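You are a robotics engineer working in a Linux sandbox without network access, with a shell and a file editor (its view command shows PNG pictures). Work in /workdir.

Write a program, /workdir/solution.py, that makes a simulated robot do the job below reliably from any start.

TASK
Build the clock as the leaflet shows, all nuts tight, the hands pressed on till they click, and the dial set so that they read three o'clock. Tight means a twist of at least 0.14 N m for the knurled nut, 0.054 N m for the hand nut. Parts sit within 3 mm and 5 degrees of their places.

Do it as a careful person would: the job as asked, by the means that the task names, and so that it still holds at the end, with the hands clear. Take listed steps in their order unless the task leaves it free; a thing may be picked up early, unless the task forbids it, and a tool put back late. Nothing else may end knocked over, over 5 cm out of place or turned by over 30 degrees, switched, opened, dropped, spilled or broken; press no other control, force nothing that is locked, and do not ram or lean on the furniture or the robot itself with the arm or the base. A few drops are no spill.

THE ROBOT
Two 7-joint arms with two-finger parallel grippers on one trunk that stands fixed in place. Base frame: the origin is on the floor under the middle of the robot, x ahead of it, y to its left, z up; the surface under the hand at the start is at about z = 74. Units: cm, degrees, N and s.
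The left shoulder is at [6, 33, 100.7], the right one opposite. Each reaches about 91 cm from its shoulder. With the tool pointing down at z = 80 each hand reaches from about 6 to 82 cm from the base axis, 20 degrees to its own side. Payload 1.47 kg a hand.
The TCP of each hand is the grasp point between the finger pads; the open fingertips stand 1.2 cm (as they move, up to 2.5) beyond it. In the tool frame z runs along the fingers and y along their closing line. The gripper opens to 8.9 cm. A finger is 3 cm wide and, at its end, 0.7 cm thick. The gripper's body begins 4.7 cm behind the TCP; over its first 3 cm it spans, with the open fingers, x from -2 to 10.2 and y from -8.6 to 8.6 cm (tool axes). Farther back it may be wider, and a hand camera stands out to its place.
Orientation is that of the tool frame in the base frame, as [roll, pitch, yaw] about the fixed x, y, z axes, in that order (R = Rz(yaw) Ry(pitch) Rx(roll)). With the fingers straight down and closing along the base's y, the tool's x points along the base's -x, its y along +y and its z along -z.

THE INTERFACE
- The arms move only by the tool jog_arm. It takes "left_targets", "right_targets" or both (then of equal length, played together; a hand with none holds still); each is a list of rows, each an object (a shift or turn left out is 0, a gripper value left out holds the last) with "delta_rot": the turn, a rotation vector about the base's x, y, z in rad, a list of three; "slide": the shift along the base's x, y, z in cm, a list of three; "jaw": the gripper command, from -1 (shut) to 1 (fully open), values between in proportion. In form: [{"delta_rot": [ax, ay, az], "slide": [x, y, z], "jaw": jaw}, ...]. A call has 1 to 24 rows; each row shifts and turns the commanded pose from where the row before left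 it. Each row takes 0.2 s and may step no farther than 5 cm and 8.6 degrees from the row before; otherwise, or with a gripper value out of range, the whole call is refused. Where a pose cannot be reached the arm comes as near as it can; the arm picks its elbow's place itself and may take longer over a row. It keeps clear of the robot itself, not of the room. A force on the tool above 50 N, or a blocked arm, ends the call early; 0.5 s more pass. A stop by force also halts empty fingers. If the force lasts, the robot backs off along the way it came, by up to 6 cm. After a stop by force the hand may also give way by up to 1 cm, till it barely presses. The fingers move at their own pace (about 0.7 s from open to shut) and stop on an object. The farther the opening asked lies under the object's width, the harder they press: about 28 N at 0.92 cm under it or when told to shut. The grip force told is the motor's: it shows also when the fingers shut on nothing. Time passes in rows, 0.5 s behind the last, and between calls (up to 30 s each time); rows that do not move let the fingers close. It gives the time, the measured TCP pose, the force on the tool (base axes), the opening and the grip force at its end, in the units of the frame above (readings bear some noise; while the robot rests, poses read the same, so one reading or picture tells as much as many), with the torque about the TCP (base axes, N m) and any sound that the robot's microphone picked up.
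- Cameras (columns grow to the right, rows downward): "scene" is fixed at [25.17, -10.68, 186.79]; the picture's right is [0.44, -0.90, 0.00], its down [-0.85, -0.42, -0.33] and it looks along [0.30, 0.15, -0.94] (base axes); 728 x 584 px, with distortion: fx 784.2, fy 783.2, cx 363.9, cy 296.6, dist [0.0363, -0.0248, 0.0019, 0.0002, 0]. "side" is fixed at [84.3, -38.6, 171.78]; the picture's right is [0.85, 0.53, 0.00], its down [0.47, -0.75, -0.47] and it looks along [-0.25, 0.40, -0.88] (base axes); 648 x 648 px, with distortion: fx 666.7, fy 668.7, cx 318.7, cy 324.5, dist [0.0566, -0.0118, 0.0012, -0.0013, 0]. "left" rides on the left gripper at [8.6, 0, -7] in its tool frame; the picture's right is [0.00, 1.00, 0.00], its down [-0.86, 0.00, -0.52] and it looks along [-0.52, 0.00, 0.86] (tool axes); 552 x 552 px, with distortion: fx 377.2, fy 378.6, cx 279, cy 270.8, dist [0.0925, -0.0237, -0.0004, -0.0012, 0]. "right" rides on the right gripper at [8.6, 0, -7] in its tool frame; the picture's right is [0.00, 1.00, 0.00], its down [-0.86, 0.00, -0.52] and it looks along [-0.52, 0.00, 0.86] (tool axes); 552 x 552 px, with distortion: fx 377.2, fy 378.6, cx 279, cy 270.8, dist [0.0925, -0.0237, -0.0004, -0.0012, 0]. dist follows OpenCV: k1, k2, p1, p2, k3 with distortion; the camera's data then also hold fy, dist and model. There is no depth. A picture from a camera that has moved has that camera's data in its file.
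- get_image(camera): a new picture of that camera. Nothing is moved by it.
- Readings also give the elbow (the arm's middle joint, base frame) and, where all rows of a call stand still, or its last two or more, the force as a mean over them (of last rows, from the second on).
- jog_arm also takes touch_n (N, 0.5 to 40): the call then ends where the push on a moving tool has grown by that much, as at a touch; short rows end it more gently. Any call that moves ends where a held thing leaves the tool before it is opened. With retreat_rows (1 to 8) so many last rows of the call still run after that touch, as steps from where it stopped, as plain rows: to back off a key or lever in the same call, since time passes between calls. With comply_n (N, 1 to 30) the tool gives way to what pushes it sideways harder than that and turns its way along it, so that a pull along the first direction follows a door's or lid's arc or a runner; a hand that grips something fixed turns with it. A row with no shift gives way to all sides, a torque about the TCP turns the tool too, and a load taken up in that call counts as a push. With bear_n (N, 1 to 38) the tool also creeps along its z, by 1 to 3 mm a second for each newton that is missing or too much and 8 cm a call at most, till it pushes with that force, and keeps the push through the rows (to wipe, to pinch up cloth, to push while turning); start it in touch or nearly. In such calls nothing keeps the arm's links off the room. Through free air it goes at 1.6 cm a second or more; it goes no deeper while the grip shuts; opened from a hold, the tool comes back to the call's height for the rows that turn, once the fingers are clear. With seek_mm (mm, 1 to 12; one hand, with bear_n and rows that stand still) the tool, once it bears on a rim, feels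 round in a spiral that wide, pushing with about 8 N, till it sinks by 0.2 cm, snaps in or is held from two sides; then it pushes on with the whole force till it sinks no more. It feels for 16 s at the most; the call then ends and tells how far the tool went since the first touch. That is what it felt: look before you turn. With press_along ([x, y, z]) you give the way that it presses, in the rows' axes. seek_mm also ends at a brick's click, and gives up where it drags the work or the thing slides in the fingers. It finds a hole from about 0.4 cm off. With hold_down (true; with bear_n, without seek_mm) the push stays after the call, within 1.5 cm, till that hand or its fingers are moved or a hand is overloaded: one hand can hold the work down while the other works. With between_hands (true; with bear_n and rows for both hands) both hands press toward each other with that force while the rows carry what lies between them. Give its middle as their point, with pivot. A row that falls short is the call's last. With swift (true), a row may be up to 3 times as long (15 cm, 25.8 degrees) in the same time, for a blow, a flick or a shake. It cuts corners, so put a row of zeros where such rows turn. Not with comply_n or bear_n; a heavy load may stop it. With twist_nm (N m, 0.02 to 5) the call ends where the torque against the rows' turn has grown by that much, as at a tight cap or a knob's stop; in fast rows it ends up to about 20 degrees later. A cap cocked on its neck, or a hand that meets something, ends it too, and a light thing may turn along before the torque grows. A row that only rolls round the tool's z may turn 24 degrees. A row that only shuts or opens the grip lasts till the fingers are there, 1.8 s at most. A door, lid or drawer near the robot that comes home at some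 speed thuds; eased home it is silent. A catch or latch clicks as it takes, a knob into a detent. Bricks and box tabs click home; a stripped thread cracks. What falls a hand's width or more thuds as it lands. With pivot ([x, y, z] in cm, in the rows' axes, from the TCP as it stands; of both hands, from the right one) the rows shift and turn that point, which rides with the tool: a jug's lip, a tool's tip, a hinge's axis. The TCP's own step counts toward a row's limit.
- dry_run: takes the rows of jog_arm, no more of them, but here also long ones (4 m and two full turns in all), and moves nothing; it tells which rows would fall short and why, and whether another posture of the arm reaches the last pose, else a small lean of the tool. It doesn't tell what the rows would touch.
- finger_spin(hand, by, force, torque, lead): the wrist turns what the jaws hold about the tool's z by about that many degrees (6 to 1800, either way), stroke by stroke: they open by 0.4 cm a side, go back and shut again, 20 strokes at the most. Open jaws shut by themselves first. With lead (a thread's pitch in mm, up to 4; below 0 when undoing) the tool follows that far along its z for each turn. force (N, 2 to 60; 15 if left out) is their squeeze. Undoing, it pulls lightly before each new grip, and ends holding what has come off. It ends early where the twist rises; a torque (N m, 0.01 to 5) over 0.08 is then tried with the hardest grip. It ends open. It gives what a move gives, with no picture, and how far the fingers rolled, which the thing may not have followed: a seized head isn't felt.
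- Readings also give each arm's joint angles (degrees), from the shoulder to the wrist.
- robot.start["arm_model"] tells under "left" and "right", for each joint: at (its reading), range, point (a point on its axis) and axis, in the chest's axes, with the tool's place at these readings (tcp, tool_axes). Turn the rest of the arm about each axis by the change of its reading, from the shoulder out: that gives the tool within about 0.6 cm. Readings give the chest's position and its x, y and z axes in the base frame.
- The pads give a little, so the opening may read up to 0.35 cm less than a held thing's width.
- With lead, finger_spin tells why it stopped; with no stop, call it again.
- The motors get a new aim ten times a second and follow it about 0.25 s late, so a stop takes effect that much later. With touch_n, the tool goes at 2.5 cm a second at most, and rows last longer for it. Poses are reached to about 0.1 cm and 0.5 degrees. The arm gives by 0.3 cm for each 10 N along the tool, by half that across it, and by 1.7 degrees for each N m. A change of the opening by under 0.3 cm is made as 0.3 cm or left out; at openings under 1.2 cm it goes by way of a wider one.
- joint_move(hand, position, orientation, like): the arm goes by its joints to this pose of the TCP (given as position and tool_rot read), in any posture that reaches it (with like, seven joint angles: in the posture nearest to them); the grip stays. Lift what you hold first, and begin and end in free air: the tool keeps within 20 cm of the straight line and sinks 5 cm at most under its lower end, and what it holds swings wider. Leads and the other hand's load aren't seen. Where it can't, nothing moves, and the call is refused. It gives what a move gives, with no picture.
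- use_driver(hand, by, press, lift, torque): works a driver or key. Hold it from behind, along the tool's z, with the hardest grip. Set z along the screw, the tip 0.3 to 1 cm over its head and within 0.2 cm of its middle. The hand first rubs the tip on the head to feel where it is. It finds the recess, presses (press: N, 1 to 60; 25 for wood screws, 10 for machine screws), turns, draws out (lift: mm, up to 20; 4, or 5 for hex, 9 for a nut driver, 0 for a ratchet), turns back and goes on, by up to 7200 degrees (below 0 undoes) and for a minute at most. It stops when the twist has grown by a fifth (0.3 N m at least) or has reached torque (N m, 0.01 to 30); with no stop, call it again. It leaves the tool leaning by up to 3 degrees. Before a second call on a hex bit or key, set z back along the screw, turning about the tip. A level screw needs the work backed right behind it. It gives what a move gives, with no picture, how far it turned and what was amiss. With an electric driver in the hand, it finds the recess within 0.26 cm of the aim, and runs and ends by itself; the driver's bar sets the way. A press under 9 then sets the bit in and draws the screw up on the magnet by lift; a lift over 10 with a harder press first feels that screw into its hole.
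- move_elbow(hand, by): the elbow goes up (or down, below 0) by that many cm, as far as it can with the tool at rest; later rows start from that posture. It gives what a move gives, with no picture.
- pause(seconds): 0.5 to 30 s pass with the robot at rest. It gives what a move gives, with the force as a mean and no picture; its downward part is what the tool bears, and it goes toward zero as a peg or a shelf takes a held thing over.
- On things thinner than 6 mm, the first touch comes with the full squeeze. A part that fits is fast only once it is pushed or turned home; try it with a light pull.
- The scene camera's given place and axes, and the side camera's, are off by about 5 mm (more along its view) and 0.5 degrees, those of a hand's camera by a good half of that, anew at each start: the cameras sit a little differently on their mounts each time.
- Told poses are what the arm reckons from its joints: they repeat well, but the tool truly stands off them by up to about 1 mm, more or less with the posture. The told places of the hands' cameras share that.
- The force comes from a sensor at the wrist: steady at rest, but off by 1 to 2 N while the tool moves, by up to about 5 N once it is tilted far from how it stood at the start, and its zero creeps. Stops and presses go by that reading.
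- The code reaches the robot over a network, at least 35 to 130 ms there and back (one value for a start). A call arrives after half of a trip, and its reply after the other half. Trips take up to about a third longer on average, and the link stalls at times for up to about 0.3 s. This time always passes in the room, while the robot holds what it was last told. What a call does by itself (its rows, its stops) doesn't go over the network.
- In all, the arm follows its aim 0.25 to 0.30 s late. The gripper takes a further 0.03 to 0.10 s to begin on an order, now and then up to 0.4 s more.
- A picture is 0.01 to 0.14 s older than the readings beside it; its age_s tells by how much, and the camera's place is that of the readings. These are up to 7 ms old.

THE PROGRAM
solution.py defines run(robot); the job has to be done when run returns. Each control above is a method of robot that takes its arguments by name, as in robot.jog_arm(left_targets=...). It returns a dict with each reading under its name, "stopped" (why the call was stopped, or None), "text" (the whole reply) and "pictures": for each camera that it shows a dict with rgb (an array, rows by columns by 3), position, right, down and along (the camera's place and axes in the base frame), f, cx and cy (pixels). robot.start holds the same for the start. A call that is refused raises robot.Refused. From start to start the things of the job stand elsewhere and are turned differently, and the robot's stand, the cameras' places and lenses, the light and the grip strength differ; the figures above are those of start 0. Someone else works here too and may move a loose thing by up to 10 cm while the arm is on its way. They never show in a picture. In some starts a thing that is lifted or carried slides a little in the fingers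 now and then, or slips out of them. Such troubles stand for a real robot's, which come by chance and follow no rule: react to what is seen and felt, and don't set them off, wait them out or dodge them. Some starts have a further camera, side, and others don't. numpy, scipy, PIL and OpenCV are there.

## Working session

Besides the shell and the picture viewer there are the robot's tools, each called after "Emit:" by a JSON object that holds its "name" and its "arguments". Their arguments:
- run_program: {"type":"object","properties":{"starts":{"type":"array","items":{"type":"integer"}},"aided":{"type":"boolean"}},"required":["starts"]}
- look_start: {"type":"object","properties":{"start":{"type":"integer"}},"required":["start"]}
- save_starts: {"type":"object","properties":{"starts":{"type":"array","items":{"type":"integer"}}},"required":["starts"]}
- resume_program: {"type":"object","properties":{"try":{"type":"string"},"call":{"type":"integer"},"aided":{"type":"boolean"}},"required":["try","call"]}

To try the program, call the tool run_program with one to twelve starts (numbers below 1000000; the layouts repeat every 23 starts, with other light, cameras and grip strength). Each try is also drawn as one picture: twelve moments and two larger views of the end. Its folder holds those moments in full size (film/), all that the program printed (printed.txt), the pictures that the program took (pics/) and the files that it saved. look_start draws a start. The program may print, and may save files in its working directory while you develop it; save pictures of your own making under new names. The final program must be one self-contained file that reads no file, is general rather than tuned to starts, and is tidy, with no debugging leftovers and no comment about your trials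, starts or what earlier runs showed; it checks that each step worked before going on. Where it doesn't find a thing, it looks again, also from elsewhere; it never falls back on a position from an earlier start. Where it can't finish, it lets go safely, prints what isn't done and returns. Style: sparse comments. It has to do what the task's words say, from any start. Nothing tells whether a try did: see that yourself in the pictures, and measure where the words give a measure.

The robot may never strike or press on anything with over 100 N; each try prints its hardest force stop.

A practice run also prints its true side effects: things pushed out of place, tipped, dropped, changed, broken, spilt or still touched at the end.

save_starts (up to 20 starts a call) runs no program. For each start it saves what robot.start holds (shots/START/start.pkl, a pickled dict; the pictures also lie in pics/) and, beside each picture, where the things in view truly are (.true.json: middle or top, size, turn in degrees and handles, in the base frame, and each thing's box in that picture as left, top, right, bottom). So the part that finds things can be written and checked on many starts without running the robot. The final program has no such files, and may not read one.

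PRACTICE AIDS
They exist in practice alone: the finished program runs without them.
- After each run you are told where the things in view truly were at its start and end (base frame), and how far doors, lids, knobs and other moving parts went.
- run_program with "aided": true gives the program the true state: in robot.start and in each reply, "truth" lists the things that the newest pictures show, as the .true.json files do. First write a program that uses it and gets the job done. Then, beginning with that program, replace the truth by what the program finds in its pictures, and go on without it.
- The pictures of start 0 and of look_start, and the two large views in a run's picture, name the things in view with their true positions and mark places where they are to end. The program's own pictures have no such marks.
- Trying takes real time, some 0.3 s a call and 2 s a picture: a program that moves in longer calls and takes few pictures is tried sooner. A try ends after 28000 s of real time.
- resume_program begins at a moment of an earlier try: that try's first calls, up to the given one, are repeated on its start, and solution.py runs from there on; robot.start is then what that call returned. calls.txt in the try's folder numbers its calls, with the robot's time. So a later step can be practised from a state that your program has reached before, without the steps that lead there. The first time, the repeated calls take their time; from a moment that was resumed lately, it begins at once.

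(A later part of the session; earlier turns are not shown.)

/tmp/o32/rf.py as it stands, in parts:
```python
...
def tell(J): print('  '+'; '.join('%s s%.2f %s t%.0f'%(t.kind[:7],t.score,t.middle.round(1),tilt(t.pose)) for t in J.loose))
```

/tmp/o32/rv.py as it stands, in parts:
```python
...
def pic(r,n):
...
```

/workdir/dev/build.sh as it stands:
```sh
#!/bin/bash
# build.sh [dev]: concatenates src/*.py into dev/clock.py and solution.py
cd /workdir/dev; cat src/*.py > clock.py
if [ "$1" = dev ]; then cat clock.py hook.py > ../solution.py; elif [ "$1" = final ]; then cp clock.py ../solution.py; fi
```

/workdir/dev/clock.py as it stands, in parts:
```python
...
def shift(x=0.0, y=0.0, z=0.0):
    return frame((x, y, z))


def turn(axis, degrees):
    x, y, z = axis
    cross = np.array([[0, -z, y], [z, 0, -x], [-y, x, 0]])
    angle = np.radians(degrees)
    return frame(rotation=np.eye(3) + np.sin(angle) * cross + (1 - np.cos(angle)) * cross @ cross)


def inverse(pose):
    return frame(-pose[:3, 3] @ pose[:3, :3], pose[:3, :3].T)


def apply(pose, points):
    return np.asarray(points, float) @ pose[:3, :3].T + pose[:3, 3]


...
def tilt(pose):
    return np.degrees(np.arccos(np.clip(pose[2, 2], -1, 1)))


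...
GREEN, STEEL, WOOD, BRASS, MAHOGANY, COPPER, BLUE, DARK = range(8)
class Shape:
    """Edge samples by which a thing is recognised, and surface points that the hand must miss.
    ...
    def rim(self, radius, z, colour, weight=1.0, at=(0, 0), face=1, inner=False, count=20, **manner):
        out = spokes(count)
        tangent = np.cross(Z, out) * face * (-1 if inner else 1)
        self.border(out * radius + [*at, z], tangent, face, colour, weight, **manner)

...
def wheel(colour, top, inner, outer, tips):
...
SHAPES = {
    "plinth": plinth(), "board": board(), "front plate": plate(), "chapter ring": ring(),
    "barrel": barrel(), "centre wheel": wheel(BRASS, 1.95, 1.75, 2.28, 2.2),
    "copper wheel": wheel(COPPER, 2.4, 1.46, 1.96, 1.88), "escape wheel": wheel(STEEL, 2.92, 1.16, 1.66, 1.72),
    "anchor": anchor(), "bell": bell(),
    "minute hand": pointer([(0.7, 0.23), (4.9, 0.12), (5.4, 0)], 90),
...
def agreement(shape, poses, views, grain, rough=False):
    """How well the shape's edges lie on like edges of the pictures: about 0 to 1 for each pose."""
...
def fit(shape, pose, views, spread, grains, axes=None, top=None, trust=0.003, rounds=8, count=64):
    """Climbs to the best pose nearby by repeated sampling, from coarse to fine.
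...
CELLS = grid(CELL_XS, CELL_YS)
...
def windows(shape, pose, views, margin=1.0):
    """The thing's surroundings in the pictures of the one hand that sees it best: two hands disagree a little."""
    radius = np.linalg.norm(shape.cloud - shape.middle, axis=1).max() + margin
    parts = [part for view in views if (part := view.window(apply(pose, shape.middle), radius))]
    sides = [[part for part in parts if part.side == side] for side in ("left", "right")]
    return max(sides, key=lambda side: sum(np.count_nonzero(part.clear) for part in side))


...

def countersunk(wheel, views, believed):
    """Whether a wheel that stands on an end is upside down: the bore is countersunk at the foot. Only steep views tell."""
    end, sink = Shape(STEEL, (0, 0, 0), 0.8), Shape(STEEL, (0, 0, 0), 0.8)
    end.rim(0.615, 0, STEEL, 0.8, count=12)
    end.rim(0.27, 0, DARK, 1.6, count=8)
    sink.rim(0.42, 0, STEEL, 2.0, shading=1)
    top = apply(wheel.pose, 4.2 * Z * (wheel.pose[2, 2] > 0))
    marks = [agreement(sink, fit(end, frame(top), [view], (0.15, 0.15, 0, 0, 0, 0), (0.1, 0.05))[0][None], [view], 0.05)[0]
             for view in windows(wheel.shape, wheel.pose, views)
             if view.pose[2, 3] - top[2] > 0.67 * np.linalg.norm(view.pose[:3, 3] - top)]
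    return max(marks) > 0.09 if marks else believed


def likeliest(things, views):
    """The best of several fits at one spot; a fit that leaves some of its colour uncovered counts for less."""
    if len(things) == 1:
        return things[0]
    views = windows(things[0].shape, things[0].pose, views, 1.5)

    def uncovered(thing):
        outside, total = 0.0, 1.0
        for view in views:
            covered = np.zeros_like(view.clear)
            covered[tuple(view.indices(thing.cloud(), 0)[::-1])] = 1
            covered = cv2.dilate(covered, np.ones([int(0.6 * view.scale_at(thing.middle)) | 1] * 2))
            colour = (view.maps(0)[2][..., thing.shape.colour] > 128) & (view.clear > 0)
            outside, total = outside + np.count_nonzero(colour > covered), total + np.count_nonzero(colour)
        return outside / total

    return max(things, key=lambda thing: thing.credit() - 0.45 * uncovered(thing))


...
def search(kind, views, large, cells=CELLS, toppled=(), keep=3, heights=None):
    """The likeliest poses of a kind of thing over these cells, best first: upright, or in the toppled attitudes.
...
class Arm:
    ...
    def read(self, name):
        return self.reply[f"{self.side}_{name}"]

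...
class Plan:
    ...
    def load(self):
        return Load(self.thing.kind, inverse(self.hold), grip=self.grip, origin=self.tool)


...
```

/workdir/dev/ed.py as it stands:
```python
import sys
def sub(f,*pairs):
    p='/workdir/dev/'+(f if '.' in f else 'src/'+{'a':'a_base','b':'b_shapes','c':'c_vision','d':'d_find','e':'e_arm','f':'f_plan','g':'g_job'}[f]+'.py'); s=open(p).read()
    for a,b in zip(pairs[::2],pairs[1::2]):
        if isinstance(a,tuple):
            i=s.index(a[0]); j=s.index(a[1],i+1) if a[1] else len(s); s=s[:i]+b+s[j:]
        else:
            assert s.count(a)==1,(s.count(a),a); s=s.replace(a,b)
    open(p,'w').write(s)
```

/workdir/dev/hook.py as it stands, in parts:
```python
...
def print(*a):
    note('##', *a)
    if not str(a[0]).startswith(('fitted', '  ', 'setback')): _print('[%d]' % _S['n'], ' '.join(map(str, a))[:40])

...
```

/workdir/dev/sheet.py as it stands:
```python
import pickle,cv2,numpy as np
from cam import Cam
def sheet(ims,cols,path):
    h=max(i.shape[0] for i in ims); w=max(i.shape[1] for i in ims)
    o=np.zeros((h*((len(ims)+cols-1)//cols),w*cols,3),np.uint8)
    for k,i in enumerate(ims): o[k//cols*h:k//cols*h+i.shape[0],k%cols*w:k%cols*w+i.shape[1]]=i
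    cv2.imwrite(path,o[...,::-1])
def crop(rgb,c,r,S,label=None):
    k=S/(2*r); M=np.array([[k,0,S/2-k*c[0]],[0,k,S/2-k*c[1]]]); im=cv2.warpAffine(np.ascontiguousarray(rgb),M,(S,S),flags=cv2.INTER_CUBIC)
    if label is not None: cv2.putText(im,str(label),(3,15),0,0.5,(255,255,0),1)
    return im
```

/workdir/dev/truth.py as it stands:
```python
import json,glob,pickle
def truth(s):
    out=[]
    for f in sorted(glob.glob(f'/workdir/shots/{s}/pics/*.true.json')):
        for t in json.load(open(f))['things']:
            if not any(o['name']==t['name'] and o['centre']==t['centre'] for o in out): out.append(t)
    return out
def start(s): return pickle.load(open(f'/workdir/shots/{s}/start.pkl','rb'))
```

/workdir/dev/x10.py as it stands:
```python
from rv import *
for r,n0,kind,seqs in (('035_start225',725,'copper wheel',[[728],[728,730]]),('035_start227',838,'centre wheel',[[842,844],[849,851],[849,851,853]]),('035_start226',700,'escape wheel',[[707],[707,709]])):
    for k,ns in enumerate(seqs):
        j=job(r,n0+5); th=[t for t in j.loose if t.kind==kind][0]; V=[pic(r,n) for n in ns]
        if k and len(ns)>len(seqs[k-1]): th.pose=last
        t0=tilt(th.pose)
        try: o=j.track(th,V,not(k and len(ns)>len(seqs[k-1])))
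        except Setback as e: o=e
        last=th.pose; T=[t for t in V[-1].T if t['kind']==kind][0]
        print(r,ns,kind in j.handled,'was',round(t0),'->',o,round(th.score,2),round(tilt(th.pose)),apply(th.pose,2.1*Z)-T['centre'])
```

```bash
cd /workdir/dev; python - <<'E'
from ed import sub
sub('d',('def countersunk(','def likeliest('),'''def countersunk(wheel, views, believed):
    """Whether a wheel's upper end is its foot, where the bore is countersunk. Only views from beyond that end tell."""
    end, sink = Shape(STEEL, (0, 0, 0), 0.8), Shape(STEEL, (0, 0, 0), 0.8)
    end.rim(0.615, 0, STEEL, 0.8, count=12)
    end.rim(0.27, 0, DARK, 1.6, count=8)
    sink.rim(0.42, 0, STEEL, 2.0, shading=1)
    top, marks = wheel.pose @ (shift(z=4.2) if wheel.pose[2, 2] > 0 else turn(Y, 180)), []
    for view in windows(wheel.shape, wheel.pose, views):
        eye = apply(inverse(top), view.pose[:3, 3])
        pose, score = fit(end, top, [view], (0.15, 0.15, 0, 0, 0, 0), (0.1, 0.05), top)
        if eye[2] > 0.67 * np.linalg.norm(eye) and score > 0.5:
            marks.append(agreement(sink, pose[None], [view], 0.05)[0])
    return max(marks) > 0.09 if marks else believed


''')
E
./build.sh; cat > x11.py <<'E'
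from rv import *
import re, clock
end, sink = Shape(STEEL, (0, 0, 0), 0.8), Shape(STEEL, (0, 0, 0), 0.8)
end.rim(0.615, 0, STEEL, 0.8, count=12); end.rim(0.27, 0, DARK, 1.6, count=8); sink.rim(0.42, 0, STEEL, 2.0, shading=1)
ims=[]
for d in sorted(glob.glob('/workdir/runs/0*_start*')):
    if not os.path.exists(d+'/trace.txt') or not glob.glob(d+'/p[0-9]*.pkl') or not glob.glob(d+'/state*.pkl'): continue
    r=os.path.basename(d); L=open(d+'/trace.txt').read().split('\n'); last=[]
    for l in L:
        if m:=re.match(r'   \.(\d+) pic',l): last.append(int(m[1]))
        if m:=re.match(r'(track)\S+ (?:True|False)? ?s([\d.]+) .*?(centre wheel|copper wheel|escape wheel) at \[(.*?)\] y(\S+) t(\d+) \| err \[(.*?)\] y\S+ true tilt (\d+)',l):
            tt=int(m[8]); kind=m[3]; n=last[-1]
            if not 25<tt<155: continue
            try: v=pic(r,n)
            except Exception: continue
            T=[t for t in v.T if t['kind']==kind][0]; c=np.array(T['centre']); sh=SHAPES[kind]
            foot=np.array(m[4].split(),float); t=int(m[6])
            cells=CELLS[np.linalg.norm(CELLS-c[:2],axis=1)<2.3]
            f=search(kind,[v],[],cells,[turn(Y,tt)],1,np.full(len(cells),T['foot_top_z'][0]))
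            if not f: continue
            w=f[0]
            top=w.pose @ (shift(z=4.2) if w.pose[2, 2] > 0 else turn(Y, 180))
            eye = apply(inverse(top), v.pose[:3, 3]); ww=windows(sh,w.pose,[v])
            pose,score=fit(end, top, ww, (0.15, 0.15, 0, 0, 0, 0), (0.1, 0.05), top)
            mark=agreement(sink,pose[None],ww,0.05)[0]
            print(r,n,kind[:6],'true',tt,'logged',t,'fit %.0f s%.2f'%(tilt(w.pose),w.score),'angle %.0f end %.2f mark %.2f'%(np.degrees(np.arccos(eye[2]/np.linalg.norm(eye))),score,mark))
E
OMP_NUM_THREADS=1 timeout 560 python x11.py
```

```text
016_start57 80 copper true 64 logged 66 fit 59 s0.34 angle 58 end 0.46 mark 0.36
016_start57 82 copper true 64 logged 67 fit 67 s0.38 angle 72 end 0.37 mark 0.46
016_start59 119 copper true 59 logged 58 fit 59 s0.65 angle 33 end 0.73 mark 0.07
016_start59 121 copper true 59 logged 59 fit 59 s0.53 angle 44 end 0.65 mark 0.03
017_start53 90 centre true 46 logged 46 fit 46 s0.75 angle 13 end 0.84 mark 0.04
017_start53 92 centre true 46 logged 46 fit 46 s0.19 angle 26 end 0.28 mark 0.00
017_start57 116 copper true 64 logged 61 fit 59 s0.58 angle 31 end 0.70 mark 0.19
017_start57 118 copper true 64 logged 62 fit 63 s0.70 angle 26 end 0.79 mark 0.01
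017_start60 138 copper true 125 logged 126 fit 126 s0.46 angle 105 end 0.00 mark 0.00
017_start60 140 copper true 125 logged 123 fit 36 s0.18 angle 40 end 0.25 mark -0.06
017_start60 156 copper true 59 logged 58 fit 59 s0.77 angle 18 end 0.82 mark 0.02
017_start60 160 copper true 59 logged 57 fit 59 s0.74 angle 26 end 0.81 mark 0.03
017_start60 162 copper true 59 logged 58 fit 59 s0.78 angle 17 end 0.84 mark 0.00
019_start72 115 copper true 59 logged 59 fit 59 s0.64 angle 34 end 0.78 mark 0.03
019_start72 117 copper true 59 logged 59 fit 59 s0.59 angle 44 end 0.80 mark 0.01
019_start82 80 copper true 59 logged 59 fit 59 s0.64 angle 35 end 0.77 mark 0.10
019_start82 82 copper true 59 logged 59 fit 59 s0.52 angle 46 end 0.66 mark 0.04
024_start90 108 centre true 46 logged 46 fit 46 s0.74 angle 25 end 0.86 mark 0.02
024_start90 110 centre true 46 logged 46 fit 46 s0.65 angle 34 end 0.80 mark 0.00
025_start104 223 copper true 59 logged 59 fit 59 s0.63 angle 29 end 0.70 mark 0.04
025_start104 225 copper true 59 logged 59 fit 59 s0.68 angle 16 end 0.70 mark 0.02
025_start92 211 copper true 59 logged 59 fit 59 s0.77 angle 17 end 0.84 mark 0.00
025_start92 213 copper true 59 logged 59 fit 59 s0.71 angle 23 end 0.79 mark 0.01
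025_start92 283 escape true 66 logged 70 fit 67 s0.35 angle 42 end 0.66 mark 0.11
025_start92 285 escape true 66 logged 70 fit 67 s0.35 angle 33 end 0.70 mark 0.01
025_start97 147 centre true 46 logged 46 fit 46 s0.73 angle 26 end 0.81 mark 0.03
025_start97 149 centre true 46 logged 46 fit 46 s0.63 angle 35 end 0.79 mark 0.01
025_start97 218 copper true 35 logged 33 fit 34 s0.70 angle 26 end 0.79 mark 0.02
025_start97 220 copper true 35 logged 34 fit 34 s0.54 angle 34 end 0.81 mark 0.01
025_start97 243 escape true 66 logged 70 fit 67 s0.44 angle 31 end 0.71 mark 0.06
025_start97 245 escape true 66 logged 70 fit 67 s0.37 angle 42 end 0.72 mark 0.02
025_start97 332 escape true 67 logged 70 fit 67 s0.20 angle 61 end 0.27 mark 0.14
025_start97 334 escape true 67 logged 70 fit 67 s0.40 angle 34 end 0.73 mark 0.04
025_start97 338 escape true 67 logged 70 fit 67 s0.42 angle 33 end 0.74 mark 0.05
025_start97 340 escape true 67 logged 70 fit 67 s0.44 angle 22 end 0.75 mark 0.00
026_start115 205 copper true 59 logged 59 fit 59 s0.67 angle 31 end 0.77 mark 0.07
026_start115 207 copper true 59 logged 59 fit 59 s0.73 angle 26 end 0.81 mark 0.01
026_start118 489 copper true 125 logged 126 fit 39 s0.48 angle 95 end 0.00 mark 0.00
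026_start118 534 copper true 125 logged 126 fit 39 s0.47 angle 95 end 0.00 mark 0.00
026_start118 536 copper true 125 logged 126 fit 126 s0.33 angle 121 end 0.00 mark 0.00
026_start118 582 copper true 59 logged 59 fit 59 s0.63 angle 36 end 0.79 mark 0.05
026_start118 584 copper true 59 logged 59 fit 59 s0.55 angle 45 end 0.72 mark 0.02
026_start119 222 centre true 125 logged 125 fit 46 s0.67 angle 24 end 0.75 mark 0.05
026_start119 229 centre true 125 logged 125 fit 124 s0.50 angle 95 end 0.00 mark 0.00
026_start119 231 centre true 125 logged 125 fit 138 s0.37 angle 90 end 0.00 mark 0.00
026_start119 277 centre true 46 logged 46 fit 46 s0.73 angle 25 end 0.86 mark 0.03
026_start119 279 centre true 46 logged 46 fit 46 s0.61 angle 34 end 0.75 mark 0.01
026_start119 342 copper true 59 logged 59 fit 59 s0.63 angle 34 end 0.78 mark 0.08
026_start119 344 copper true 59 logged 59 fit 59 s0.44 angle 46 end 0.67 mark 0.08
026_start119 393 copper true 59 logged 59 fit 59 s0.60 angle 34 end 0.73 mark 0.08
026_start119 395 copper true 59 logged 59 fit 59 s0.69 angle 25 end 0.78 mark 0.00
026_start119 646 escape true 67 logged 70 fit 67 s0.35 angle 71 end 0.50 mark 0.20
026_start119 648 escape true 67 logged 70 fit 67 s0.27 angle 62 end 0.64 mark 0.07
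026_start119 742 escape true 67 logged 0 fit 67 s0.35 angle 38 end 0.72 mark 0.07
026_start122 239 copper true 59 logged 59 fit 59 s0.77 angle 16 end 0.81 mark 0.02
026_start122 241 copper true 59 logged 59 fit 59 s0.81 angle 5 end 0.82 mark 0.00
026_start122 334 escape true 66 logged 70 fit 67 s0.33 angle 29 end 0.72 mark 0.04
026_start122 336 escape true 66 logged 70 fit 67 s0.47 angle 12 end 0.77 mark -0.00
026_start124 140 centre true 46 logged 46 fit 46 s0.72 angle 16 end 0.79 mark 0.04
026_start124 142 centre true 46 logged 46 fit 46 s0.73 angle 6 end 0.68 mark 0.00
026_start124 225 copper true 59 logged 59 fit 59 s0.62 angle 34 end 0.74 mark 0.04
026_start124 227 copper true 59 logged 59 fit 59 s0.54 angle 45 end 0.73 mark 0.01
026_start124 301 escape true 67 logged 70 fit 67 s0.46 angle 35 end 0.70 mark 0.06
026_start124 303 escape true 67 logged 70 fit 67 s0.40 angle 40 end 0.72 mark 0.03
026_start128 173 copper true 59 logged 59 fit 59 s0.61 angle 35 end 0.71 mark 0.09
026_start128 175 copper true 59 logged 59 fit 59 s0.51 angle 45 end 0.67 mark 0.03
026_start128 217 copper true 59 logged 59 fit 59 s0.60 angle 35 end 0.73 mark 0.07
026_start128 219 copper true 59 logged 59 fit 59 s0.67 angle 26 end 0.76 mark 0.01
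026_start128 310 escape true 67 logged 70 fit 67 s0.43 angle 29 end 0.76 mark 0.04
026_start128 312 escape true 67 logged 70 fit 67 s0.54 angle 13 end 0.79 mark 0.00
026_start128 390 escape true 97 logged 30 fit 89 s0.43 angle 75 end 0.42 mark 0.40
026_start128 518 escape true 97 logged 0 fit 85 s0.29 angle 81 end 0.00 mark 0.00
026_start128 522 escape true 97 logged 8 fit 88 s0.32 angle 109 end 0.00 mark 0.00
026_start128 524 escape true 97 logged 0 fit 88 s0.30 angle 99 end 0.00 mark 0.00
026_start128 582 escape true 97 logged 0 fit 90 s0.32 angle 111 end 0.00 mark 0.00
026_start128 586 escape true 97 logged 0 fit 100 s0.34 angle 109 end 0.00 mark 0.00
026_start132 185 centre true 124 logged 125 fit 125 s0.47 angle 108 end 0.00 mark 0.00
026_start132 187 centre true 124 logged 125 fit 125 s0.34 angle 120 end 0.00 mark 0.00
026_start132 232 centre true 46 logged 46 fit 46 s0.72 angle 25 end 0.82 mark 0.02
026_start132 234 centre true 46 logged 46 fit 46 s0.66 angle 35 end 0.80 mark 0.00
026_start132 306 copper true 125 logged 126 fit 59 s0.50 angle 57 end 0.62 mark 0.13
026_start132 308 copper true 125 logged 126 fit 59 s0.52 angle 47 end 0.67 mark 0.04
026_start132 354 copper true 59 logged 59 fit 59 s0.59 angle 38 end 0.74 mark 0.02
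026_start132 356 copper true 59 logged 59 fit 59 s0.56 angle 46 end 0.73 mark 0.01
026_start132 470 escape true 67 logged 0 fit 67 s0.31 angle 28 end 0.68 mark 0.13
026_start132 474 escape true 67 logged 0 fit 49 s0.15 angle 22 end 0.25 mark 0.29
026_start132 521 escape true 67 logged 70 fit 125 s0.26 angle 20 end 0.69 mark 0.09
026_start132 523 escape true 67 logged 70 fit 67 s0.37 angle 22 end 0.71 mark 0.00
026_start136 259 centre true 46 logged 46 fit 46 s0.71 angle 25 end 0.82 mark 0.04
026_start136 261 centre true 46 logged 46 fit 46 s0.65 angle 34 end 0.79 mark 0.02
026_start136 365 escape true 67 logged 70 fit 67 s0.37 angle 19 end 0.71 mark 0.06
026_start136 367 escape true 67 logged 66 fit 79 s0.18 angle 17 end 0.37 mark 0.08
027_start154 174 escape true 132 logged 131 fit 131 s0.59 angle 103 end 0.00 mark 0.00
027_start154 176 escape true 132 logged 131 fit 131 s0.49 angle 112 end 0.00 mark 0.00
027_start154 221 escape true 66 logged 67 fit 67 s0.42 angle 31 end 0.75 mark 0.05
027_start154 223 escape true 66 logged 67 fit 67 s0.45 angle 26 end 0.75 mark 0.00
028_start168 144 copper true 125 logged 113 fit 59 s0.22 angle 9 end 0.25 mark 0.09
028_start168 194 copper true 125 logged 113 fit 59 s0.22 angle 7 end 0.26 mark -0.01
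028_start168 201 copper true 125 logged 44 fit 38 s0.52 angle 96 end 0.00 mark 0.00
028_start168 209 copper true 125 logged 126 fit 53 s0.64 angle 21 end 0.67 mark 0.37
028_start168 217 copper true 125 logged 112 fit 41 s0.41 angle 108 end 0.00 mark 0.00
028_start168 260 copper true 125 logged 111 fit 34 s0.20 angle 37 end 0.22 mark -0.19
028_start168 268 copper true 125 logged 123 fit 126 s0.41 angle 118 end 0.00 mark 0.00
028_start168 275 copper true 125 logged 126 fit 38 s0.51 angle 96 end 0.00 mark 0.00
028_start168 277 copper true 125 logged 126 fit 41 s0.40 angle 108 end 0.00 mark 0.00
028_start168 323 copper true 59 logged 59 fit 59 s0.59 angle 33 end 0.68 mark 0.07
028_start168 325 copper true 59 logged 59 fit 59 s0.63 angle 26 end 0.69 mark 0.01
028_start172 120 copper true 64 logged 59 fit 59 s0.58 angle 30 end 0.73 mark 0.12
028_start172 122 copper true 64 logged 59 fit 63 s0.68 angle 29 end 0.80 mark 0.01
028_start174 86 copper true 59 logged 59 fit 59 s0.62 angle 35 end 0.75 mark 0.05
028_start174 88 copper true 59 logged 59 fit 59 s0.53 angle 45 end 0.65 mark 0.01
028_start174 233 copper true 59 logged 59 fit 59 s0.66 angle 33 end 0.78 mark 0.09
028_start174 235 copper true 59 logged 59 fit 59 s0.57 angle 45 end 0.72 mark 0.05
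028_start183 132 copper true 125 logged 126 fit 152 s0.51 angle 83 end 0.31 mark 0.57
028_start183 134 copper true 125 logged 126 fit 126 s0.42 angle 120 end 0.00 mark 0.00
028_start183 180 copper true 59 logged 59 fit 59 s0.77 angle 27 end 0.86 mark 0.03
028_start183 182 copper true 59 logged 59 fit 59 s0.80 angle 17 end 0.87 mark 0.00
029_start187 119 copper true 125 logged 126 fit 39 s0.52 angle 95 end 0.00 mark 0.00
029_start187 121 copper true 125 logged 126 fit 126 s0.37 angle 121 end 0.00 mark 0.00
029_start187 168 copper true 59 logged 59 fit 59 s0.63 angle 22 end 0.75 mark -0.06
029_start187 170 copper true 59 logged 59 fit 59 s0.63 angle 22 end 0.76 mark -0.06
029_start195 120 copper true 64 logged 59 fit 59 s0.57 angle 31 end 0.72 mark 0.18
029_start195 122 copper true 64 logged 63 fit 63 s0.67 angle 30 end 0.80 mark 0.01
029_start197 94 centre true 46 logged 46 fit 46 s0.78 angle 3 end 0.86 mark 0.01
029_start197 96 centre true 46 logged 46 fit 46 s0.71 angle 13 end 0.83 mark 0.01
029_start197 140 copper true 59 logged 59 fit 59 s0.63 angle 34 end 0.78 mark 0.06
029_start197 142 copper true 59 logged 59 fit 59 s0.53 angle 44 end 0.68 mark 0.02
035_start225 634 copper true 59 logged 59 fit 59 s0.39 angle 118 end 0.00 mark 0.00
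035_start225 636 copper true 59 logged 59 fit 59 s0.34 angle 128 end 0.00 mark 0.00
035_start225 683 copper true 125 logged 126 fit 59 s0.52 angle 49 end 0.65 mark 0.12
035_start225 685 copper true 125 logged 126 fit 59 s0.57 angle 40 end 0.72 mark 0.06
035_start226 659 escape true 131 logged 131 fit 52 s0.61 angle 10 end 0.55 mark 0.31
035_start226 661 escape true 131 logged 131 fit 43 s0.50 angle 10 end 0.36 mark 0.61
035_start226 755 escape true 67 logged 67 fit 67 s0.39 angle 34 end 0.75 mark 0.10
035_start226 757 escape true 67 logged 67 fit 67 s0.47 angle 25 end 0.74 mark 0.00
035_start227 796 centre true 124 logged 125 fit 41 s0.53 angle 33 end 0.64 mark 0.16
035_start227 798 centre true 124 logged 125 fit 46 s0.61 angle 28 end 0.69 mark 0.20
```

```bash
cd /workdir/dev; OMP_NUM_THREADS=1 python x10.py; cat > x12.py <<'E'
from rv import *
res=pickle.load(open('ends2.pkl','rb'))
from collections import Counter
print(Counter((tt>90,countersunk(th,[w],None)) for r,n,kind,tt,th,w in res))
E
OMP_NUM_THREADS=1 python x12.py; grep -n -v '^   \.' ../runs/035_start224/trace.txt | awk -F: '$1>1000' | awk '/RECOVER anchor/{f=1} f{print; n++} n>100{exit}' | grep -v -E 'plinth|board|plate|ring|barrel|centre w|copper|nut at|hand at|bell' | cut -c1-200
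```

```text
035_start225 [728] True was 0 -> False 0.54 180 [0.22 0.15 0.  ]
035_start225 [728, 730] True was 180 -> True 0.5 180 [0.2  0.15 0.  ]
035_start227 [842, 844] True was 180 -> True 0.47 180 [ 0.23 -0.06  0.  ]
035_start227 [849, 851] True was 180 -> True 0.57 180 [ 0.2  -0.07  0.  ]
035_start227 [849, 851, 853] True was 180 -> True 0.51 180 [ 0.21 -0.06  0.  ]
035_start226 [707] True was 180 -> True 0.56 180 [0.06 0.1  0.  ]
035_start226 [707, 709] True was 180 -> True 0.51 180 [0.03 0.14 0.  ]
Counter({(False, np.False_): 536, (False, None): 6, (True, np.True_): 4, (True, None): 3})
1037:=== RECOVER anchor [68, 68, 68, 68] call 720
1038:plan_pick(0.5s): cost 9.5 right direct False w1.2+1.5 pitch 40 lean 28
1045:track(0.5s): True s0.52 anchor at [41.85  2.87 74.55] y179 t68 | err [-0.01 -0.22  0.03] y-0.2 true tilt 68 foot 73.0
1048:track(0.1s): True s0.54 anchor at [41.81  2.92 74.55] y179 t68 | err [-0.04 -0.16  0.03] y-0.4 true tilt 68 foot 73.0
1055:## setback the anchor slipped out of the fingers
1086:survey(48.5s): 
1101:   s0.64 escape wheel at [33.51  4.21 74.55] y-15 t67 | err [-9.74  3.03 -0.72] y0.0 true tilt 0 foot 74.0
1102:## setback no anchor is to be seen
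1129:survey(45.6s): 
1144:   s0.62 escape wheel at [33.46  4.23 74.56] y-29 t67 | err [-9.79  3.04 -0.72] y0.0 true tilt 0 foot 74.0
1145:## setback no anchor is to be seen
1172:survey(43.3s): 
1187:   s0.69 anchor at [34.04  4.44 75.58] y-156 t72 | err [1.06 0.61 0.98] y-39.9 true tilt 68 foot 73.0
1188:   s0.28 escape wheel at [44.78 -6.22 76.94] y48 t120 | err [-0.04 -0.38  0.1 ] y0.0 true tilt 131 foot 72.7
1189:plan_pick(0.5s): cost 9.8 right direct False w1.2+1.5 pitch 40 lean 32
1196:track(0.5s): False s0.60 anchor at [33.1   3.93 74.55] y-117 t68 | err [ 0.01 -0.13  0.03] y-0.6 true tilt 68 foot 73.0
1197:plan_pick(0.4s): cost 9.3 right direct False w1.2+1.5 pitch 40 lean 28
1205:track(0.4s): True s0.56 anchor at [33.12  3.89 74.55] y-116 t68 | err [ 0.03 -0.17  0.03] y-0.4 true tilt 68 foot 73.0
1208:track(0.1s): True s0.59 anchor at [33.04  3.86 74.55] y-117 t68 | err [-0.04 -0.17  0.03] y-1.3 true tilt 68 foot 73.0
1221:plan_pick(0.3s): cost 2.7 right direct True w1.2+1.5 pitch 0 lean 0
1229:track(0.2s): True s0.66 anchor at [45.23  5.86 74.  ] y-120 t0 | err [-0.06 -0.22  0.  ] y-0.2 true tilt 0 foot 74.0
1232:track(0.1s): True s0.62 anchor at [45.22  5.88 74.  ] y-121 t0 | err [-0.07 -0.19  0.  ] y-0.8 true tilt 0 foot 74.0
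1237:gauge(0.0s): s0.58 inhand [-0.05 -0.01  5.75] lean 0.0 anchor at [45.29  5.86 73.97] y-120 t0 | err [-0.01 -0.11 -0.04] y0.5 true tilt 1 foot 74.0
1239:## READY 1
```

```bash
cd /workdir/dev; grep -n -E 'escape wheel at|anchor at|===|HEARD|STOP' ../runs/035_start224/trace.txt | awk -F: '$1>700 && $1<1100' | cut -c1-190; sed -n '1038,1060p' ../runs/035_start224/trace.txt | cut -c1-170
```

```text
701:   s0.61 anchor at [42.42  3.22 74.  ] y-90 t0 | err [0.27 0.12 0.  ] y0.3 true tilt 0 foot 74.0
710:   s0.47 escape wheel at [44.63 -6.33 77.22] y-143 t131 | err [-0.13 -0.17  0.03] y0.0 true tilt 131 foot 72.7
712:=== RECOVER barrel [119] call 490
732:   .507 1009s jog_a r11 {'touch_n': 3.5} p[ 33.84 -10.28  77.01] F[-0.2  0.4 -0.5] w5.31 J[38, 23, -26, 138, 67, 71, -162] STOP stopped in row 8 (right hand): the force on the tool chang
756:   .526 1038s jog_a l11 {'touch_n': 3.5} p[32.41 -6.18 79.44] F[ 0.6  0.2 -0.3] w1.22 J[60, 14, -2, 132, -16, 29, 72] STOP stopped in row 11 (left hand): the force on the tool changed by
763:=== SABOTAGE anchor [ 0.  0. -1.]
772:track(3.2s): True s0.42 anchor at [42.18  3.06 73.79] y-89 t0 | err [ 0.03 -0.05 -0.21] y0.6 true tilt 0 foot 74.0
775:track(0.1s): True s0.39 anchor at [42.19  3.12 73.88] y-89 t0 | err [ 0.04  0.02 -0.12] y0.6 true tilt 0 foot 74.0
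780:gauge(0.0s): s0.33 inhand [ 3.26 -0.05  5.16] lean 40.0 anchor at [42.04  2.98 73.86] y-86 t0 | err [-0.1  -0.15 -0.14] y3.6 true tilt 1 foot 74.0
833:   s0.59 anchor at [30.59 -1.09 74.6 ] y112 t68 | err [0.28 0.05 0.08] y0.6 true tilt 68 foot 73.0
834:   s0.46 escape wheel at [44.63 -6.34 77.22] y-143 t131 | err [-0.14 -0.19  0.03] y0.0 true tilt 131 foot 72.7
842:track(3.6s): True s0.51 anchor at [30.43 -1.08 74.42] y112 t71 | err [ 0.11  0.11 -0.21] y1.2 true tilt 68 foot 73.0
845:track(0.1s): True s0.45 anchor at [30.41 -1.09 74.37] y112 t68 | err [ 0.08  0.1  -0.15] y1.0 true tilt 68 foot 73.0
847:   .591 1175s jog_a l9 {'touch_n': 7} p[30.11 -1.25 76.79] F[0.3 0.  0.4] w2.69 J[60, 12, -2, 142, -28, 26, -77] STOP stopped in row 9 (left hand): the force on the tool changed by as mu
854:   .598 1187s jog_a l11 {'touch_n': 3.5} p[43.12  3.62 78.5 ] F[-2.3 -1.1  1.1] w1.15 J[18, 54, -2, 83, 45, 101, -151] STOP stopped in row 11 (left hand): the force on the tool changed b
901:   s0.63 anchor at [36.4   0.9  74.59] y111 t68 | err [0.29 0.11 0.08] y-1.2 true tilt 68 foot 73.0
902:   s0.32 escape wheel at [38.58  1.86 75.97] y27 t95 | err [-4.82 -1.01 -0.31] y0.0 true tilt 0 foot 74.0
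910:track(3.8s): True s0.46 anchor at [36.36  0.84 74.27] y113 t68 | err [ 0.21  0.16 -0.24] y1.3 true tilt 68 foot 73.0
913:track(0.1s): True s0.46 anchor at [36.31  0.86 74.33] y112 t68 | err [ 0.17  0.15 -0.19] y0.1 true tilt 68 foot 73.0
918:   .642 1280s jog_a l10 {'touch_n': 8} p[37.11  1.32 82.02] F[ 1.2  0.2 -0.5] w0.00 J[56, 8, -1, 138, -55, 39, -57] STOP stopped in row 7 (left hand): the held thing left the tool; the c
965:   s0.61 anchor at [38.24  1.18 74.6 ] y94 t68 | err [0.25 0.09 0.09] y1.3 true tilt 68 foot 73.0
966:   s0.47 escape wheel at [44.62 -6.35 77.22] y-143 t131 | err [-0.15 -0.19  0.03] y0.0 true tilt 131 foot 72.7
974:track(4.3s): True s0.45 anchor at [38.02  1.17 74.42] y94 t71 | err [ 0.05  0.11 -0.23] y1.4 true tilt 68 foot 73.0
977:track(0.1s): True s0.42 anchor at [37.98  1.16 74.38] y94 t68 | err [-0.01  0.1  -0.14] y1.2 true tilt 68 foot 73.0
979:   .682 1368s jog_a l9 {'touch_n': 7} p[37.59  1.1  76.76] F[0.8 0.1 0.5] w2.69 J[50, 14, -4, 140, -25, 18, -108] STOP stopped in row 9 (left hand): the force on the tool changed by as m
987:   .689 1382s jog_a l11 {'touch_n': 3.5} p[41.88 10.29 78.56] F[0.6 0.6 2. ] w1.15 J[-1, 26, 5, 139, 87, 68, -164] STOP stopped in row 11 (left hand): the force on the tool changed by as
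1034:   s0.56 anchor at [42.14  3.03 74.58] y179 t68 | err [ 0.3  -0.06  0.06] y-0.1 true tilt 68 foot 73.0
1035:   s0.45 escape wheel at [44.61 -6.33 77.22] y-142 t131 | err [-0.14 -0.18  0.03] y0.0 true tilt 131 foot 72.7
1037:=== RECOVER anchor [68, 68, 68, 68] call 720
1045:track(0.5s): True s0.52 anchor at [41.85  2.87 74.55] y179 t68 | err [-0.01 -0.22  0.03] y-0.2 true tilt 68 foot 73.0
1048:track(0.1s): True s0.54 anchor at [41.81  2.92 74.55] y179 t68 | err [-0.04 -0.16  0.03] y-0.4 true tilt 68 foot 73.0
1054:   .734 1472s jog_a r15  p[33.34  2.51 83.01] F[-0.3  0.8  0.1] w0.00 J[11, 11, 27, 136, 56, 44, -127] STOP stopped in row 15 (right hand): the held thing left the tool; the commanded p
plan_pick(0.5s): cost 9.5 right direct False w1.2+1.5 pitch 40 lean 28
   .721 1450s joint r0  p[40.56 11.13 96.98] F[-0.2 -0.4  0.3] w8.90 J[58, 43, 1, 55, -15, 107, -30]  
   .722 1452s jog_a r7  p[42.54 13.5  87.15] F[ 0.4 -0.3  0.4] w8.90 J[57, 54, 2, 52, -15, 99, -29]  
   .723 1456s jog_a r17  p[42.53 13.47 87.16] F[ 0.2 -0.1 -0.1] w8.90 J[64, 54, -13, 53, -4, 97, 56]  
   .724 pic right
   .725 1460s jog_a r17  p[42.51 13.62 87.17] F[-0.1 -0.4 -0.5] w8.90 J[56, 54, 3, 50, -16, 100, -28]  
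   .726 pic right
track(0.5s): True s0.52 anchor at [41.85  2.87 74.55] y179 t68 | err [-0.01 -0.22  0.03] y-0.2 true tilt 68 foot 73.0
   .727 1462s jog_a r5  p[41.93 10.5  81.44] F[ 0.  -0.5 -0.4] w2.69 J[56, 48, 1, 72, -16, 84, -26]  
   .728 pic right
track(0.1s): True s0.54 anchor at [41.81  2.92 74.55] y179 t68 | err [-0.04 -0.16  0.03] y-0.4 true tilt 68 foot 73.0
   .729 1463s jog_a r2  p[41.99 10.05 80.55] F[-0.1 -0.1 -0.1] w2.69 J[55, 47, 1, 74, -16, 83, -26]  
   .730 1465s jog_a r8 {'touch_n': 7} p[42.01  8.41 77.4 ] F[ 0.1 -0.3 -0.1] w2.69 J[54, 47, 1, 80, -16, 77, -26]  
   .731 1467s jog_a r1  p[42.    8.42 77.4 ] F[ 0.4 -0.3  0.1] w1.15 J[54, 47, 1, 80, -16, 77, -26]  
   .732 pic right
   .733 1469s jog_a r6 {'touch_n': 8} p[41.97  8.38 80.43] F[-0.2 -0.3 -0.7] w1.15 J[54, 44, 2, 79, -16, 80, -26]  
   .734 1472s jog_a r15  p[33.34  2.51 83.01] F[-0.3  0.8  0.1] w0.00 J[11, 11, 27, 136, 56, 44, -127] STOP stopped in row 15 (right hand): the held thing left the tool; 
## setback the anchor slipped out of the fingers
   .735 1473s jog_a r1  p[33.37  2.52 83.05] F[-0.5  0.3  0.2] w0.99 J[11, 11, 27, 136, 56, 44, -127]  
   .736 1475s jog_a r6  p[34.38  0.81 85.32] F[-0.5  0.1  0. ] w0.99 J[9, 7, 26, 136, 54, 49, -126]  
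   .737 1477s jog_a r8  p[34.31  0.89 96.98] F[-0.5  0.1 -0.1] w0.99 J[8, -7, 24, 131, 49, 66, -114]  
   .738 1479s joint r0  p[ 38.14 -47.    99.59] F[ 0.2 -0.6 -0.1] w0.99 J[-29, -46, -1, 160, 22, 40, -44]  
   .739 1480s jog_a l1  p[38.27 43.02 99.56] F[ 1.2  0.7 -0.1] w8.90 J[-22, -51, -1, 163, 16, 40, -32]  
```

```bash
cd /workdir/dev; grep -n -E 'escape wheel at|barrel at|===|HEARD|setback' ../runs/035_start224/trace.txt | awk -F: '$1>430 && $1<715' | cut -c1-170
```

```text
484:   s0.63 barrel at [82.09 23.48 74.  ] y0 t0 | err [0.3  0.08 0.  ] y0.0 true tilt 0 foot 74.0
494:   s0.44 escape wheel at [44.58 -6.24 76.96] y50 t120 | err [-0.2  -0.42  0.1 ] y0.0 true tilt 131 foot 72.7
496:=== RECOVER knurled nut [90, 180] call 344
560:   s0.68 barrel at [82.04 23.44 74.  ] y0 t0 | err [0.24 0.04 0.  ] y0.0 true tilt 0 foot 74.0
570:   s0.32 escape wheel at [44.62 -6.29 77.22] y-140 t131 | err [-0.12 -0.18  0.03] y0.0 true tilt 131 foot 72.7
629:   s0.67 barrel at [82.06 23.42 74.  ] y0 t0 | err [0.27 0.02 0.  ] y0.0 true tilt 0 foot 74.0
639:   s0.31 escape wheel at [44.63 -6.34 77.22] y-142 t131 | err [-0.13 -0.19  0.03] y0.0 true tilt 131 foot 72.7
641:=== SABOTAGE barrel [ 0.86  0.   -0.51]
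646:track(0.1s): True s0.48 barrel at [81.76 23.7  74.  ] y0 t0 | err [-0.04  0.3   0.  ] y0.0 true tilt 0 foot 74.0
649:track(0.0s): True s0.40 barrel at [81.73 23.7  74.  ] y0 t0 | err [-0.07  0.3   0.  ] y0.0 true tilt 0 foot 74.0
654:gauge(0.0s): s0.25 inhand [3.12 0.03 4.69] lean 40.0 barrel at [81.7  23.73 74.05] y0 t0 | err [-0.09  0.33  0.05] y0.0 true tilt 1 foot 74.0
709:   s0.68 barrel at [ 42.6  -21.25  76.66] y-61 t121 | err [-0.07 -0.18 -0.01] y0.0 true tilt 119 foot 71.5
710:   s0.47 escape wheel at [44.63 -6.33 77.22] y-143 t131 | err [-0.13 -0.17  0.03] y0.0 true tilt 131 foot 72.7
712:=== RECOVER barrel [119] call 490
```

```bash
cd /workdir/dev; grep -n -E 'escape wheel at|===|HEARD|setback' ../runs/035_start224/trace.txt | awk -F: '$1<495' | cut -c1-170 | uniq -f 20 | head -40
```

```text
37:   s0.61 escape wheel at [41.75  2.07 74.  ] y0 t0 | err [0.26 0.07 0.  ] y0.0 true tilt 0 foot 74.0
47:=== SABOTAGE anchor [ 0.   -1.    0.07]
117:   s0.46 escape wheel at [42.59 -5.14 76.96] y-99 t120 | err [ 0.09 -0.44  0.09] y0.0 true tilt 132 foot 73.1
119:=== RECOVER anchor [86] call 77
256:   s0.47 escape wheel at [44.63 -6.34 77.22] y-143 t131 | err [-0.13 -0.18  0.03] y0.0 true tilt 131 foot 72.7
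258:=== RECOVER hour hand [180] call 178
327:   s0.30 escape wheel at [44.64 -6.34 77.22] y-143 t131 | err [-0.13 -0.18  0.03] y0.0 true tilt 131 foot 72.7
356:=== SABOTAGE knurled nut [ 0.  0. -1.]
425:   s0.47 escape wheel at [44.64 -6.32 77.22] y-142 t131 | err [-0.12 -0.18  0.03] y0.0 true tilt 131 foot 72.7
494:   s0.44 escape wheel at [44.58 -6.24 76.96] y50 t120 | err [-0.2  -0.42  0.1 ] y0.0 true tilt 131 foot 72.7
```

```bash
cd /workdir/dev; sed -n '28,82p' ../runs/035_start224/trace.txt | cut -c1-175
```

```text
   .28 34s joint r0  p[ 38.26 -46.97  99.5 ] F[ 0.4  0.1 -0.1] w8.90 J[-29, -45, -1, 160, 22, 40, -44]  
survey(12.2s): 
   s0.63 plinth at [61.41 -8.7  73.89] y-64 t0 | err [ 0.01 -0.2  -0.06] y-0.3 true tilt 0 foot 74.0
   s0.48 board at [57.16 22.83 74.  ] y92 t0 | err [0.36 0.03 0.  ] y0.3 true tilt 0 foot 74.0
   s0.54 front plate at [ 45.72 -37.21  75.32] y83 t9 | err [-0.05 -0.2   0.06] y0.6 true tilt 5 foot 74.4
   s0.67 chapter ring at [ 64.73 -30.98  75.4 ] y-95 t0 | err [-0.07 -0.18  0.05] y0.2 true tilt 0 foot 75.4
   s0.66 barrel at [82.08 23.45 74.  ] y0 t0 | err [0.28 0.05 0.  ] y0.0 true tilt 0 foot 74.0
   s0.68 centre wheel at [34.36 14.57 74.  ] y0 t0 | err [0.36 0.07 0.  ] y0.0 true tilt 0 foot 74.0
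   s0.73 copper wheel at [69.88 13.31 74.  ] y0 t0 | err [0.28 0.11 0.  ] y0.0 true tilt 0 foot 74.0
   s0.61 escape wheel at [41.75  2.07 74.  ] y0 t0 | err [0.26 0.07 0.  ] y0.0 true tilt 0 foot 74.0
   s0.58 anchor at [79.92 36.83 74.  ] y-145 t0 | err [0.27 0.09 0.  ] y0.1 true tilt 0 foot 74.0
   s0.83 knurled nut at [ 72.73 -45.58  74.  ] y0 t0 | err [-0.07 -0.18  0.  ] y0.0 true tilt 0 foot 74.0
   s0.73 knurled nut at [ 56.35 -46.24  74.  ] y0 t0 | err [-0.05 -0.14  0.  ] y0.0 true tilt 0 foot 74.0
   s0.48 bell at [60.75 20.46 75.  ] y0 t0 | err [0.36 0.06 0.  ] y0.0 true tilt 0 foot 75.0
   s0.76 knurled nut at [73.06 21.26 74.  ] y0 t0 | err [0.36 0.06 0.  ] y0.0 true tilt 0 foot 74.0
   s0.72 hour hand at [42.26 11.78 74.  ] y73 t0 | err [0.3  0.06 0.  ] y0.2 true tilt 0 foot 74.0
   s0.76 minute hand at [48.65 38.72 74.  ] y36 t0 | err [0.28 0.02 0.  ] y0.1 true tilt 0 foot 74.0
   s0.86 hand nut at [ 42.03 -14.94  74.  ] y0 t0 | err [ 0.03 -0.24  0.04] y0.0 true tilt 0 foot 74.0

=== SABOTAGE anchor [ 0.   -1.    0.07]
plan_pick(0.2s): cost 12.3 left direct False w1.2+1.5 pitch -20 lean 20
   .29 49s joint l0  p[69.72 39.2  96.99] F[0.6 0.3 0.9] w8.90 J[-11, 27, 0, 83, 21, 63, 105]  
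   .30 51s jog_a l9  p[77.68 39.99 90.35] F[0.5 0.6 1. ] w8.90 J[-11, 50, 0, 58, 20, 66, 107]  
   .31 55s jog_a l17  p[77.72 39.99 90.38] F[0.6 0.8 0.7] w8.90 J[-18, 51, 14, 57, 8, 65, 22]  
   .32 pic left
   .33 59s jog_a l17  p[77.57 40.02 90.39] F[0.8 0.5 0.8] w8.90 J[-10, 50, -2, 58, 21, 66, 106]  
   .34 pic left
track(2.5s): True s0.50 anchor at [79.76 36.73 73.69] y-145 t0 | err [ 0.1   0.   -0.31] y-0.2 true tilt 0 foot 74.0
   .35 64s jog_a l5  p[78.68 37.99 83.83] F[0.4 0.5 0.4] w2.69 J[-8, 55, -1, 59, 22, 59, 106]  
   .36 pic left
track(0.1s): True s0.49 anchor at [79.76 36.8  73.84] y-145 t0 | err [ 0.11  0.07 -0.16] y-0.3 true tilt 0 foot 74.0
   .37 65s jog_a l2  p[78.92 37.88 83.12] F[0.6 0.3 0.6] w2.69 J[-8, 56, -1, 58, 22, 59, 106]  
   .38 67s jog_a l8 {'touch_n': 7} p[79.66 36.87 79.84] F[0.8 0.5 0.6] w2.69 J[-7, 61, -1, 55, 22, 56, 106]  
   .39 68s jog_a l1  p[79.66 36.88 79.83] F[0.8 0.6 0.5] w1.15 J[-7, 61, -1, 55, 22, 56, 106]  
   .40 pic left
gauge(0.0s): s0.37 inhand [ 1.78 -0.01  5.74] lean 20.0 anchor at [79.87 36.69 73.87] y-144 t0 | err [ 0.2  -0.05 -0.13] y1.1 true tilt 1 foot 74.0
   .41 72s jog_a l10 {'touch_n': 8} p[78.53 38.42 85.64] F[0.3 0.4 0.2] w1.15 J[-8, 54, -2, 58, 22, 61, 106]  
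   .42 75s jog_a l14  p[59.05  9.85 82.62] F[-0.1 -0.4 -0.5] w1.15 J[37, 30, -6, 102, -29, 50, 107]  
   .43 78s jog_a l13  p[35.2  -6.01 79.64] F[2.2 0.2 0. ] w1.15 J[76, 23, -2, 133, -92, 57, 153]  
   .44 80s jog_a l2  p[35.23 -6.01 79.65] F[2.  0.1 0. ] w1.15 J[76, 23, -2, 133, -92, 57, 153]  
   .45 81s jog_a l5 {'touch_n': 5} p[35.27 -6.03 77.82] F[1.9 0.3 0.2] w1.15 J[76, 26, -2, 132, -94, 57, 156]  
   .46 84s jog_a l11 {'touch_n': 3.5} p[35.27 -5.99 76.45] F[1.8 0.5 0.1] w1.15 J[76, 29, -2, 131, -94, 57, 158]  
   .47 85s jog_a l1  p[35.27 -5.99 76.45] F[1.8 0.5 0.5] w2.69 J[76, 29, -2, 131, -94, 57, 158]  
   .48 87s jog_a l6  p[32.56 -6.1  77.99] F[1.9 0.6 0.3] w2.69 J[77, 25, 0, 133, -90, 59, 156]  
   .49 88s jog_a l1  p[32.62 -6.08 77.97] F[1.5 0.5 0.2] w8.90 J[77, 26, 0, 133, -90, 59, 156]  
   .50 89s jog_a l3  p[32.65 -6.04 81.94] F[1.7 0.8 0.5] w8.90 J[77, 18, 0, 136, -88, 60, 150]  
   .51 94s joint l0  p[38.22 43.02 99.54] F[1.4 0.3 0.3] w8.90 J[-23, -51, 1, 163, 19, 40, -34]  
   .52 94s jog_a l1  p[38.22 43.02 99.54] F[1.3 0.3 0.3] w8.90 J[-23, -51, 1, 163, 19, 40, -34]  
   .53 pic left
   .54 96s joint l0  p[38.25 25.99 99.47] F[ 1.4  0.8 -0.2] w8.90 J[16, -54, 1, 165, -12, 40, 23]  
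   .55 pic left
   .56 98s joint l0  p[38.21  8.96 99.54] F[1.5 0.7 0.3] w8.90 J[43, -29, 2, 148, -31, 43, 65]  
   .57 pic left
   .58 100s joint l0  p[69.29  9.01 99.62] F[1.2 0.7 0.3] w8.90 J[23, 21, 0, 96, -20, 36, 37]  
   .59 pic left
```

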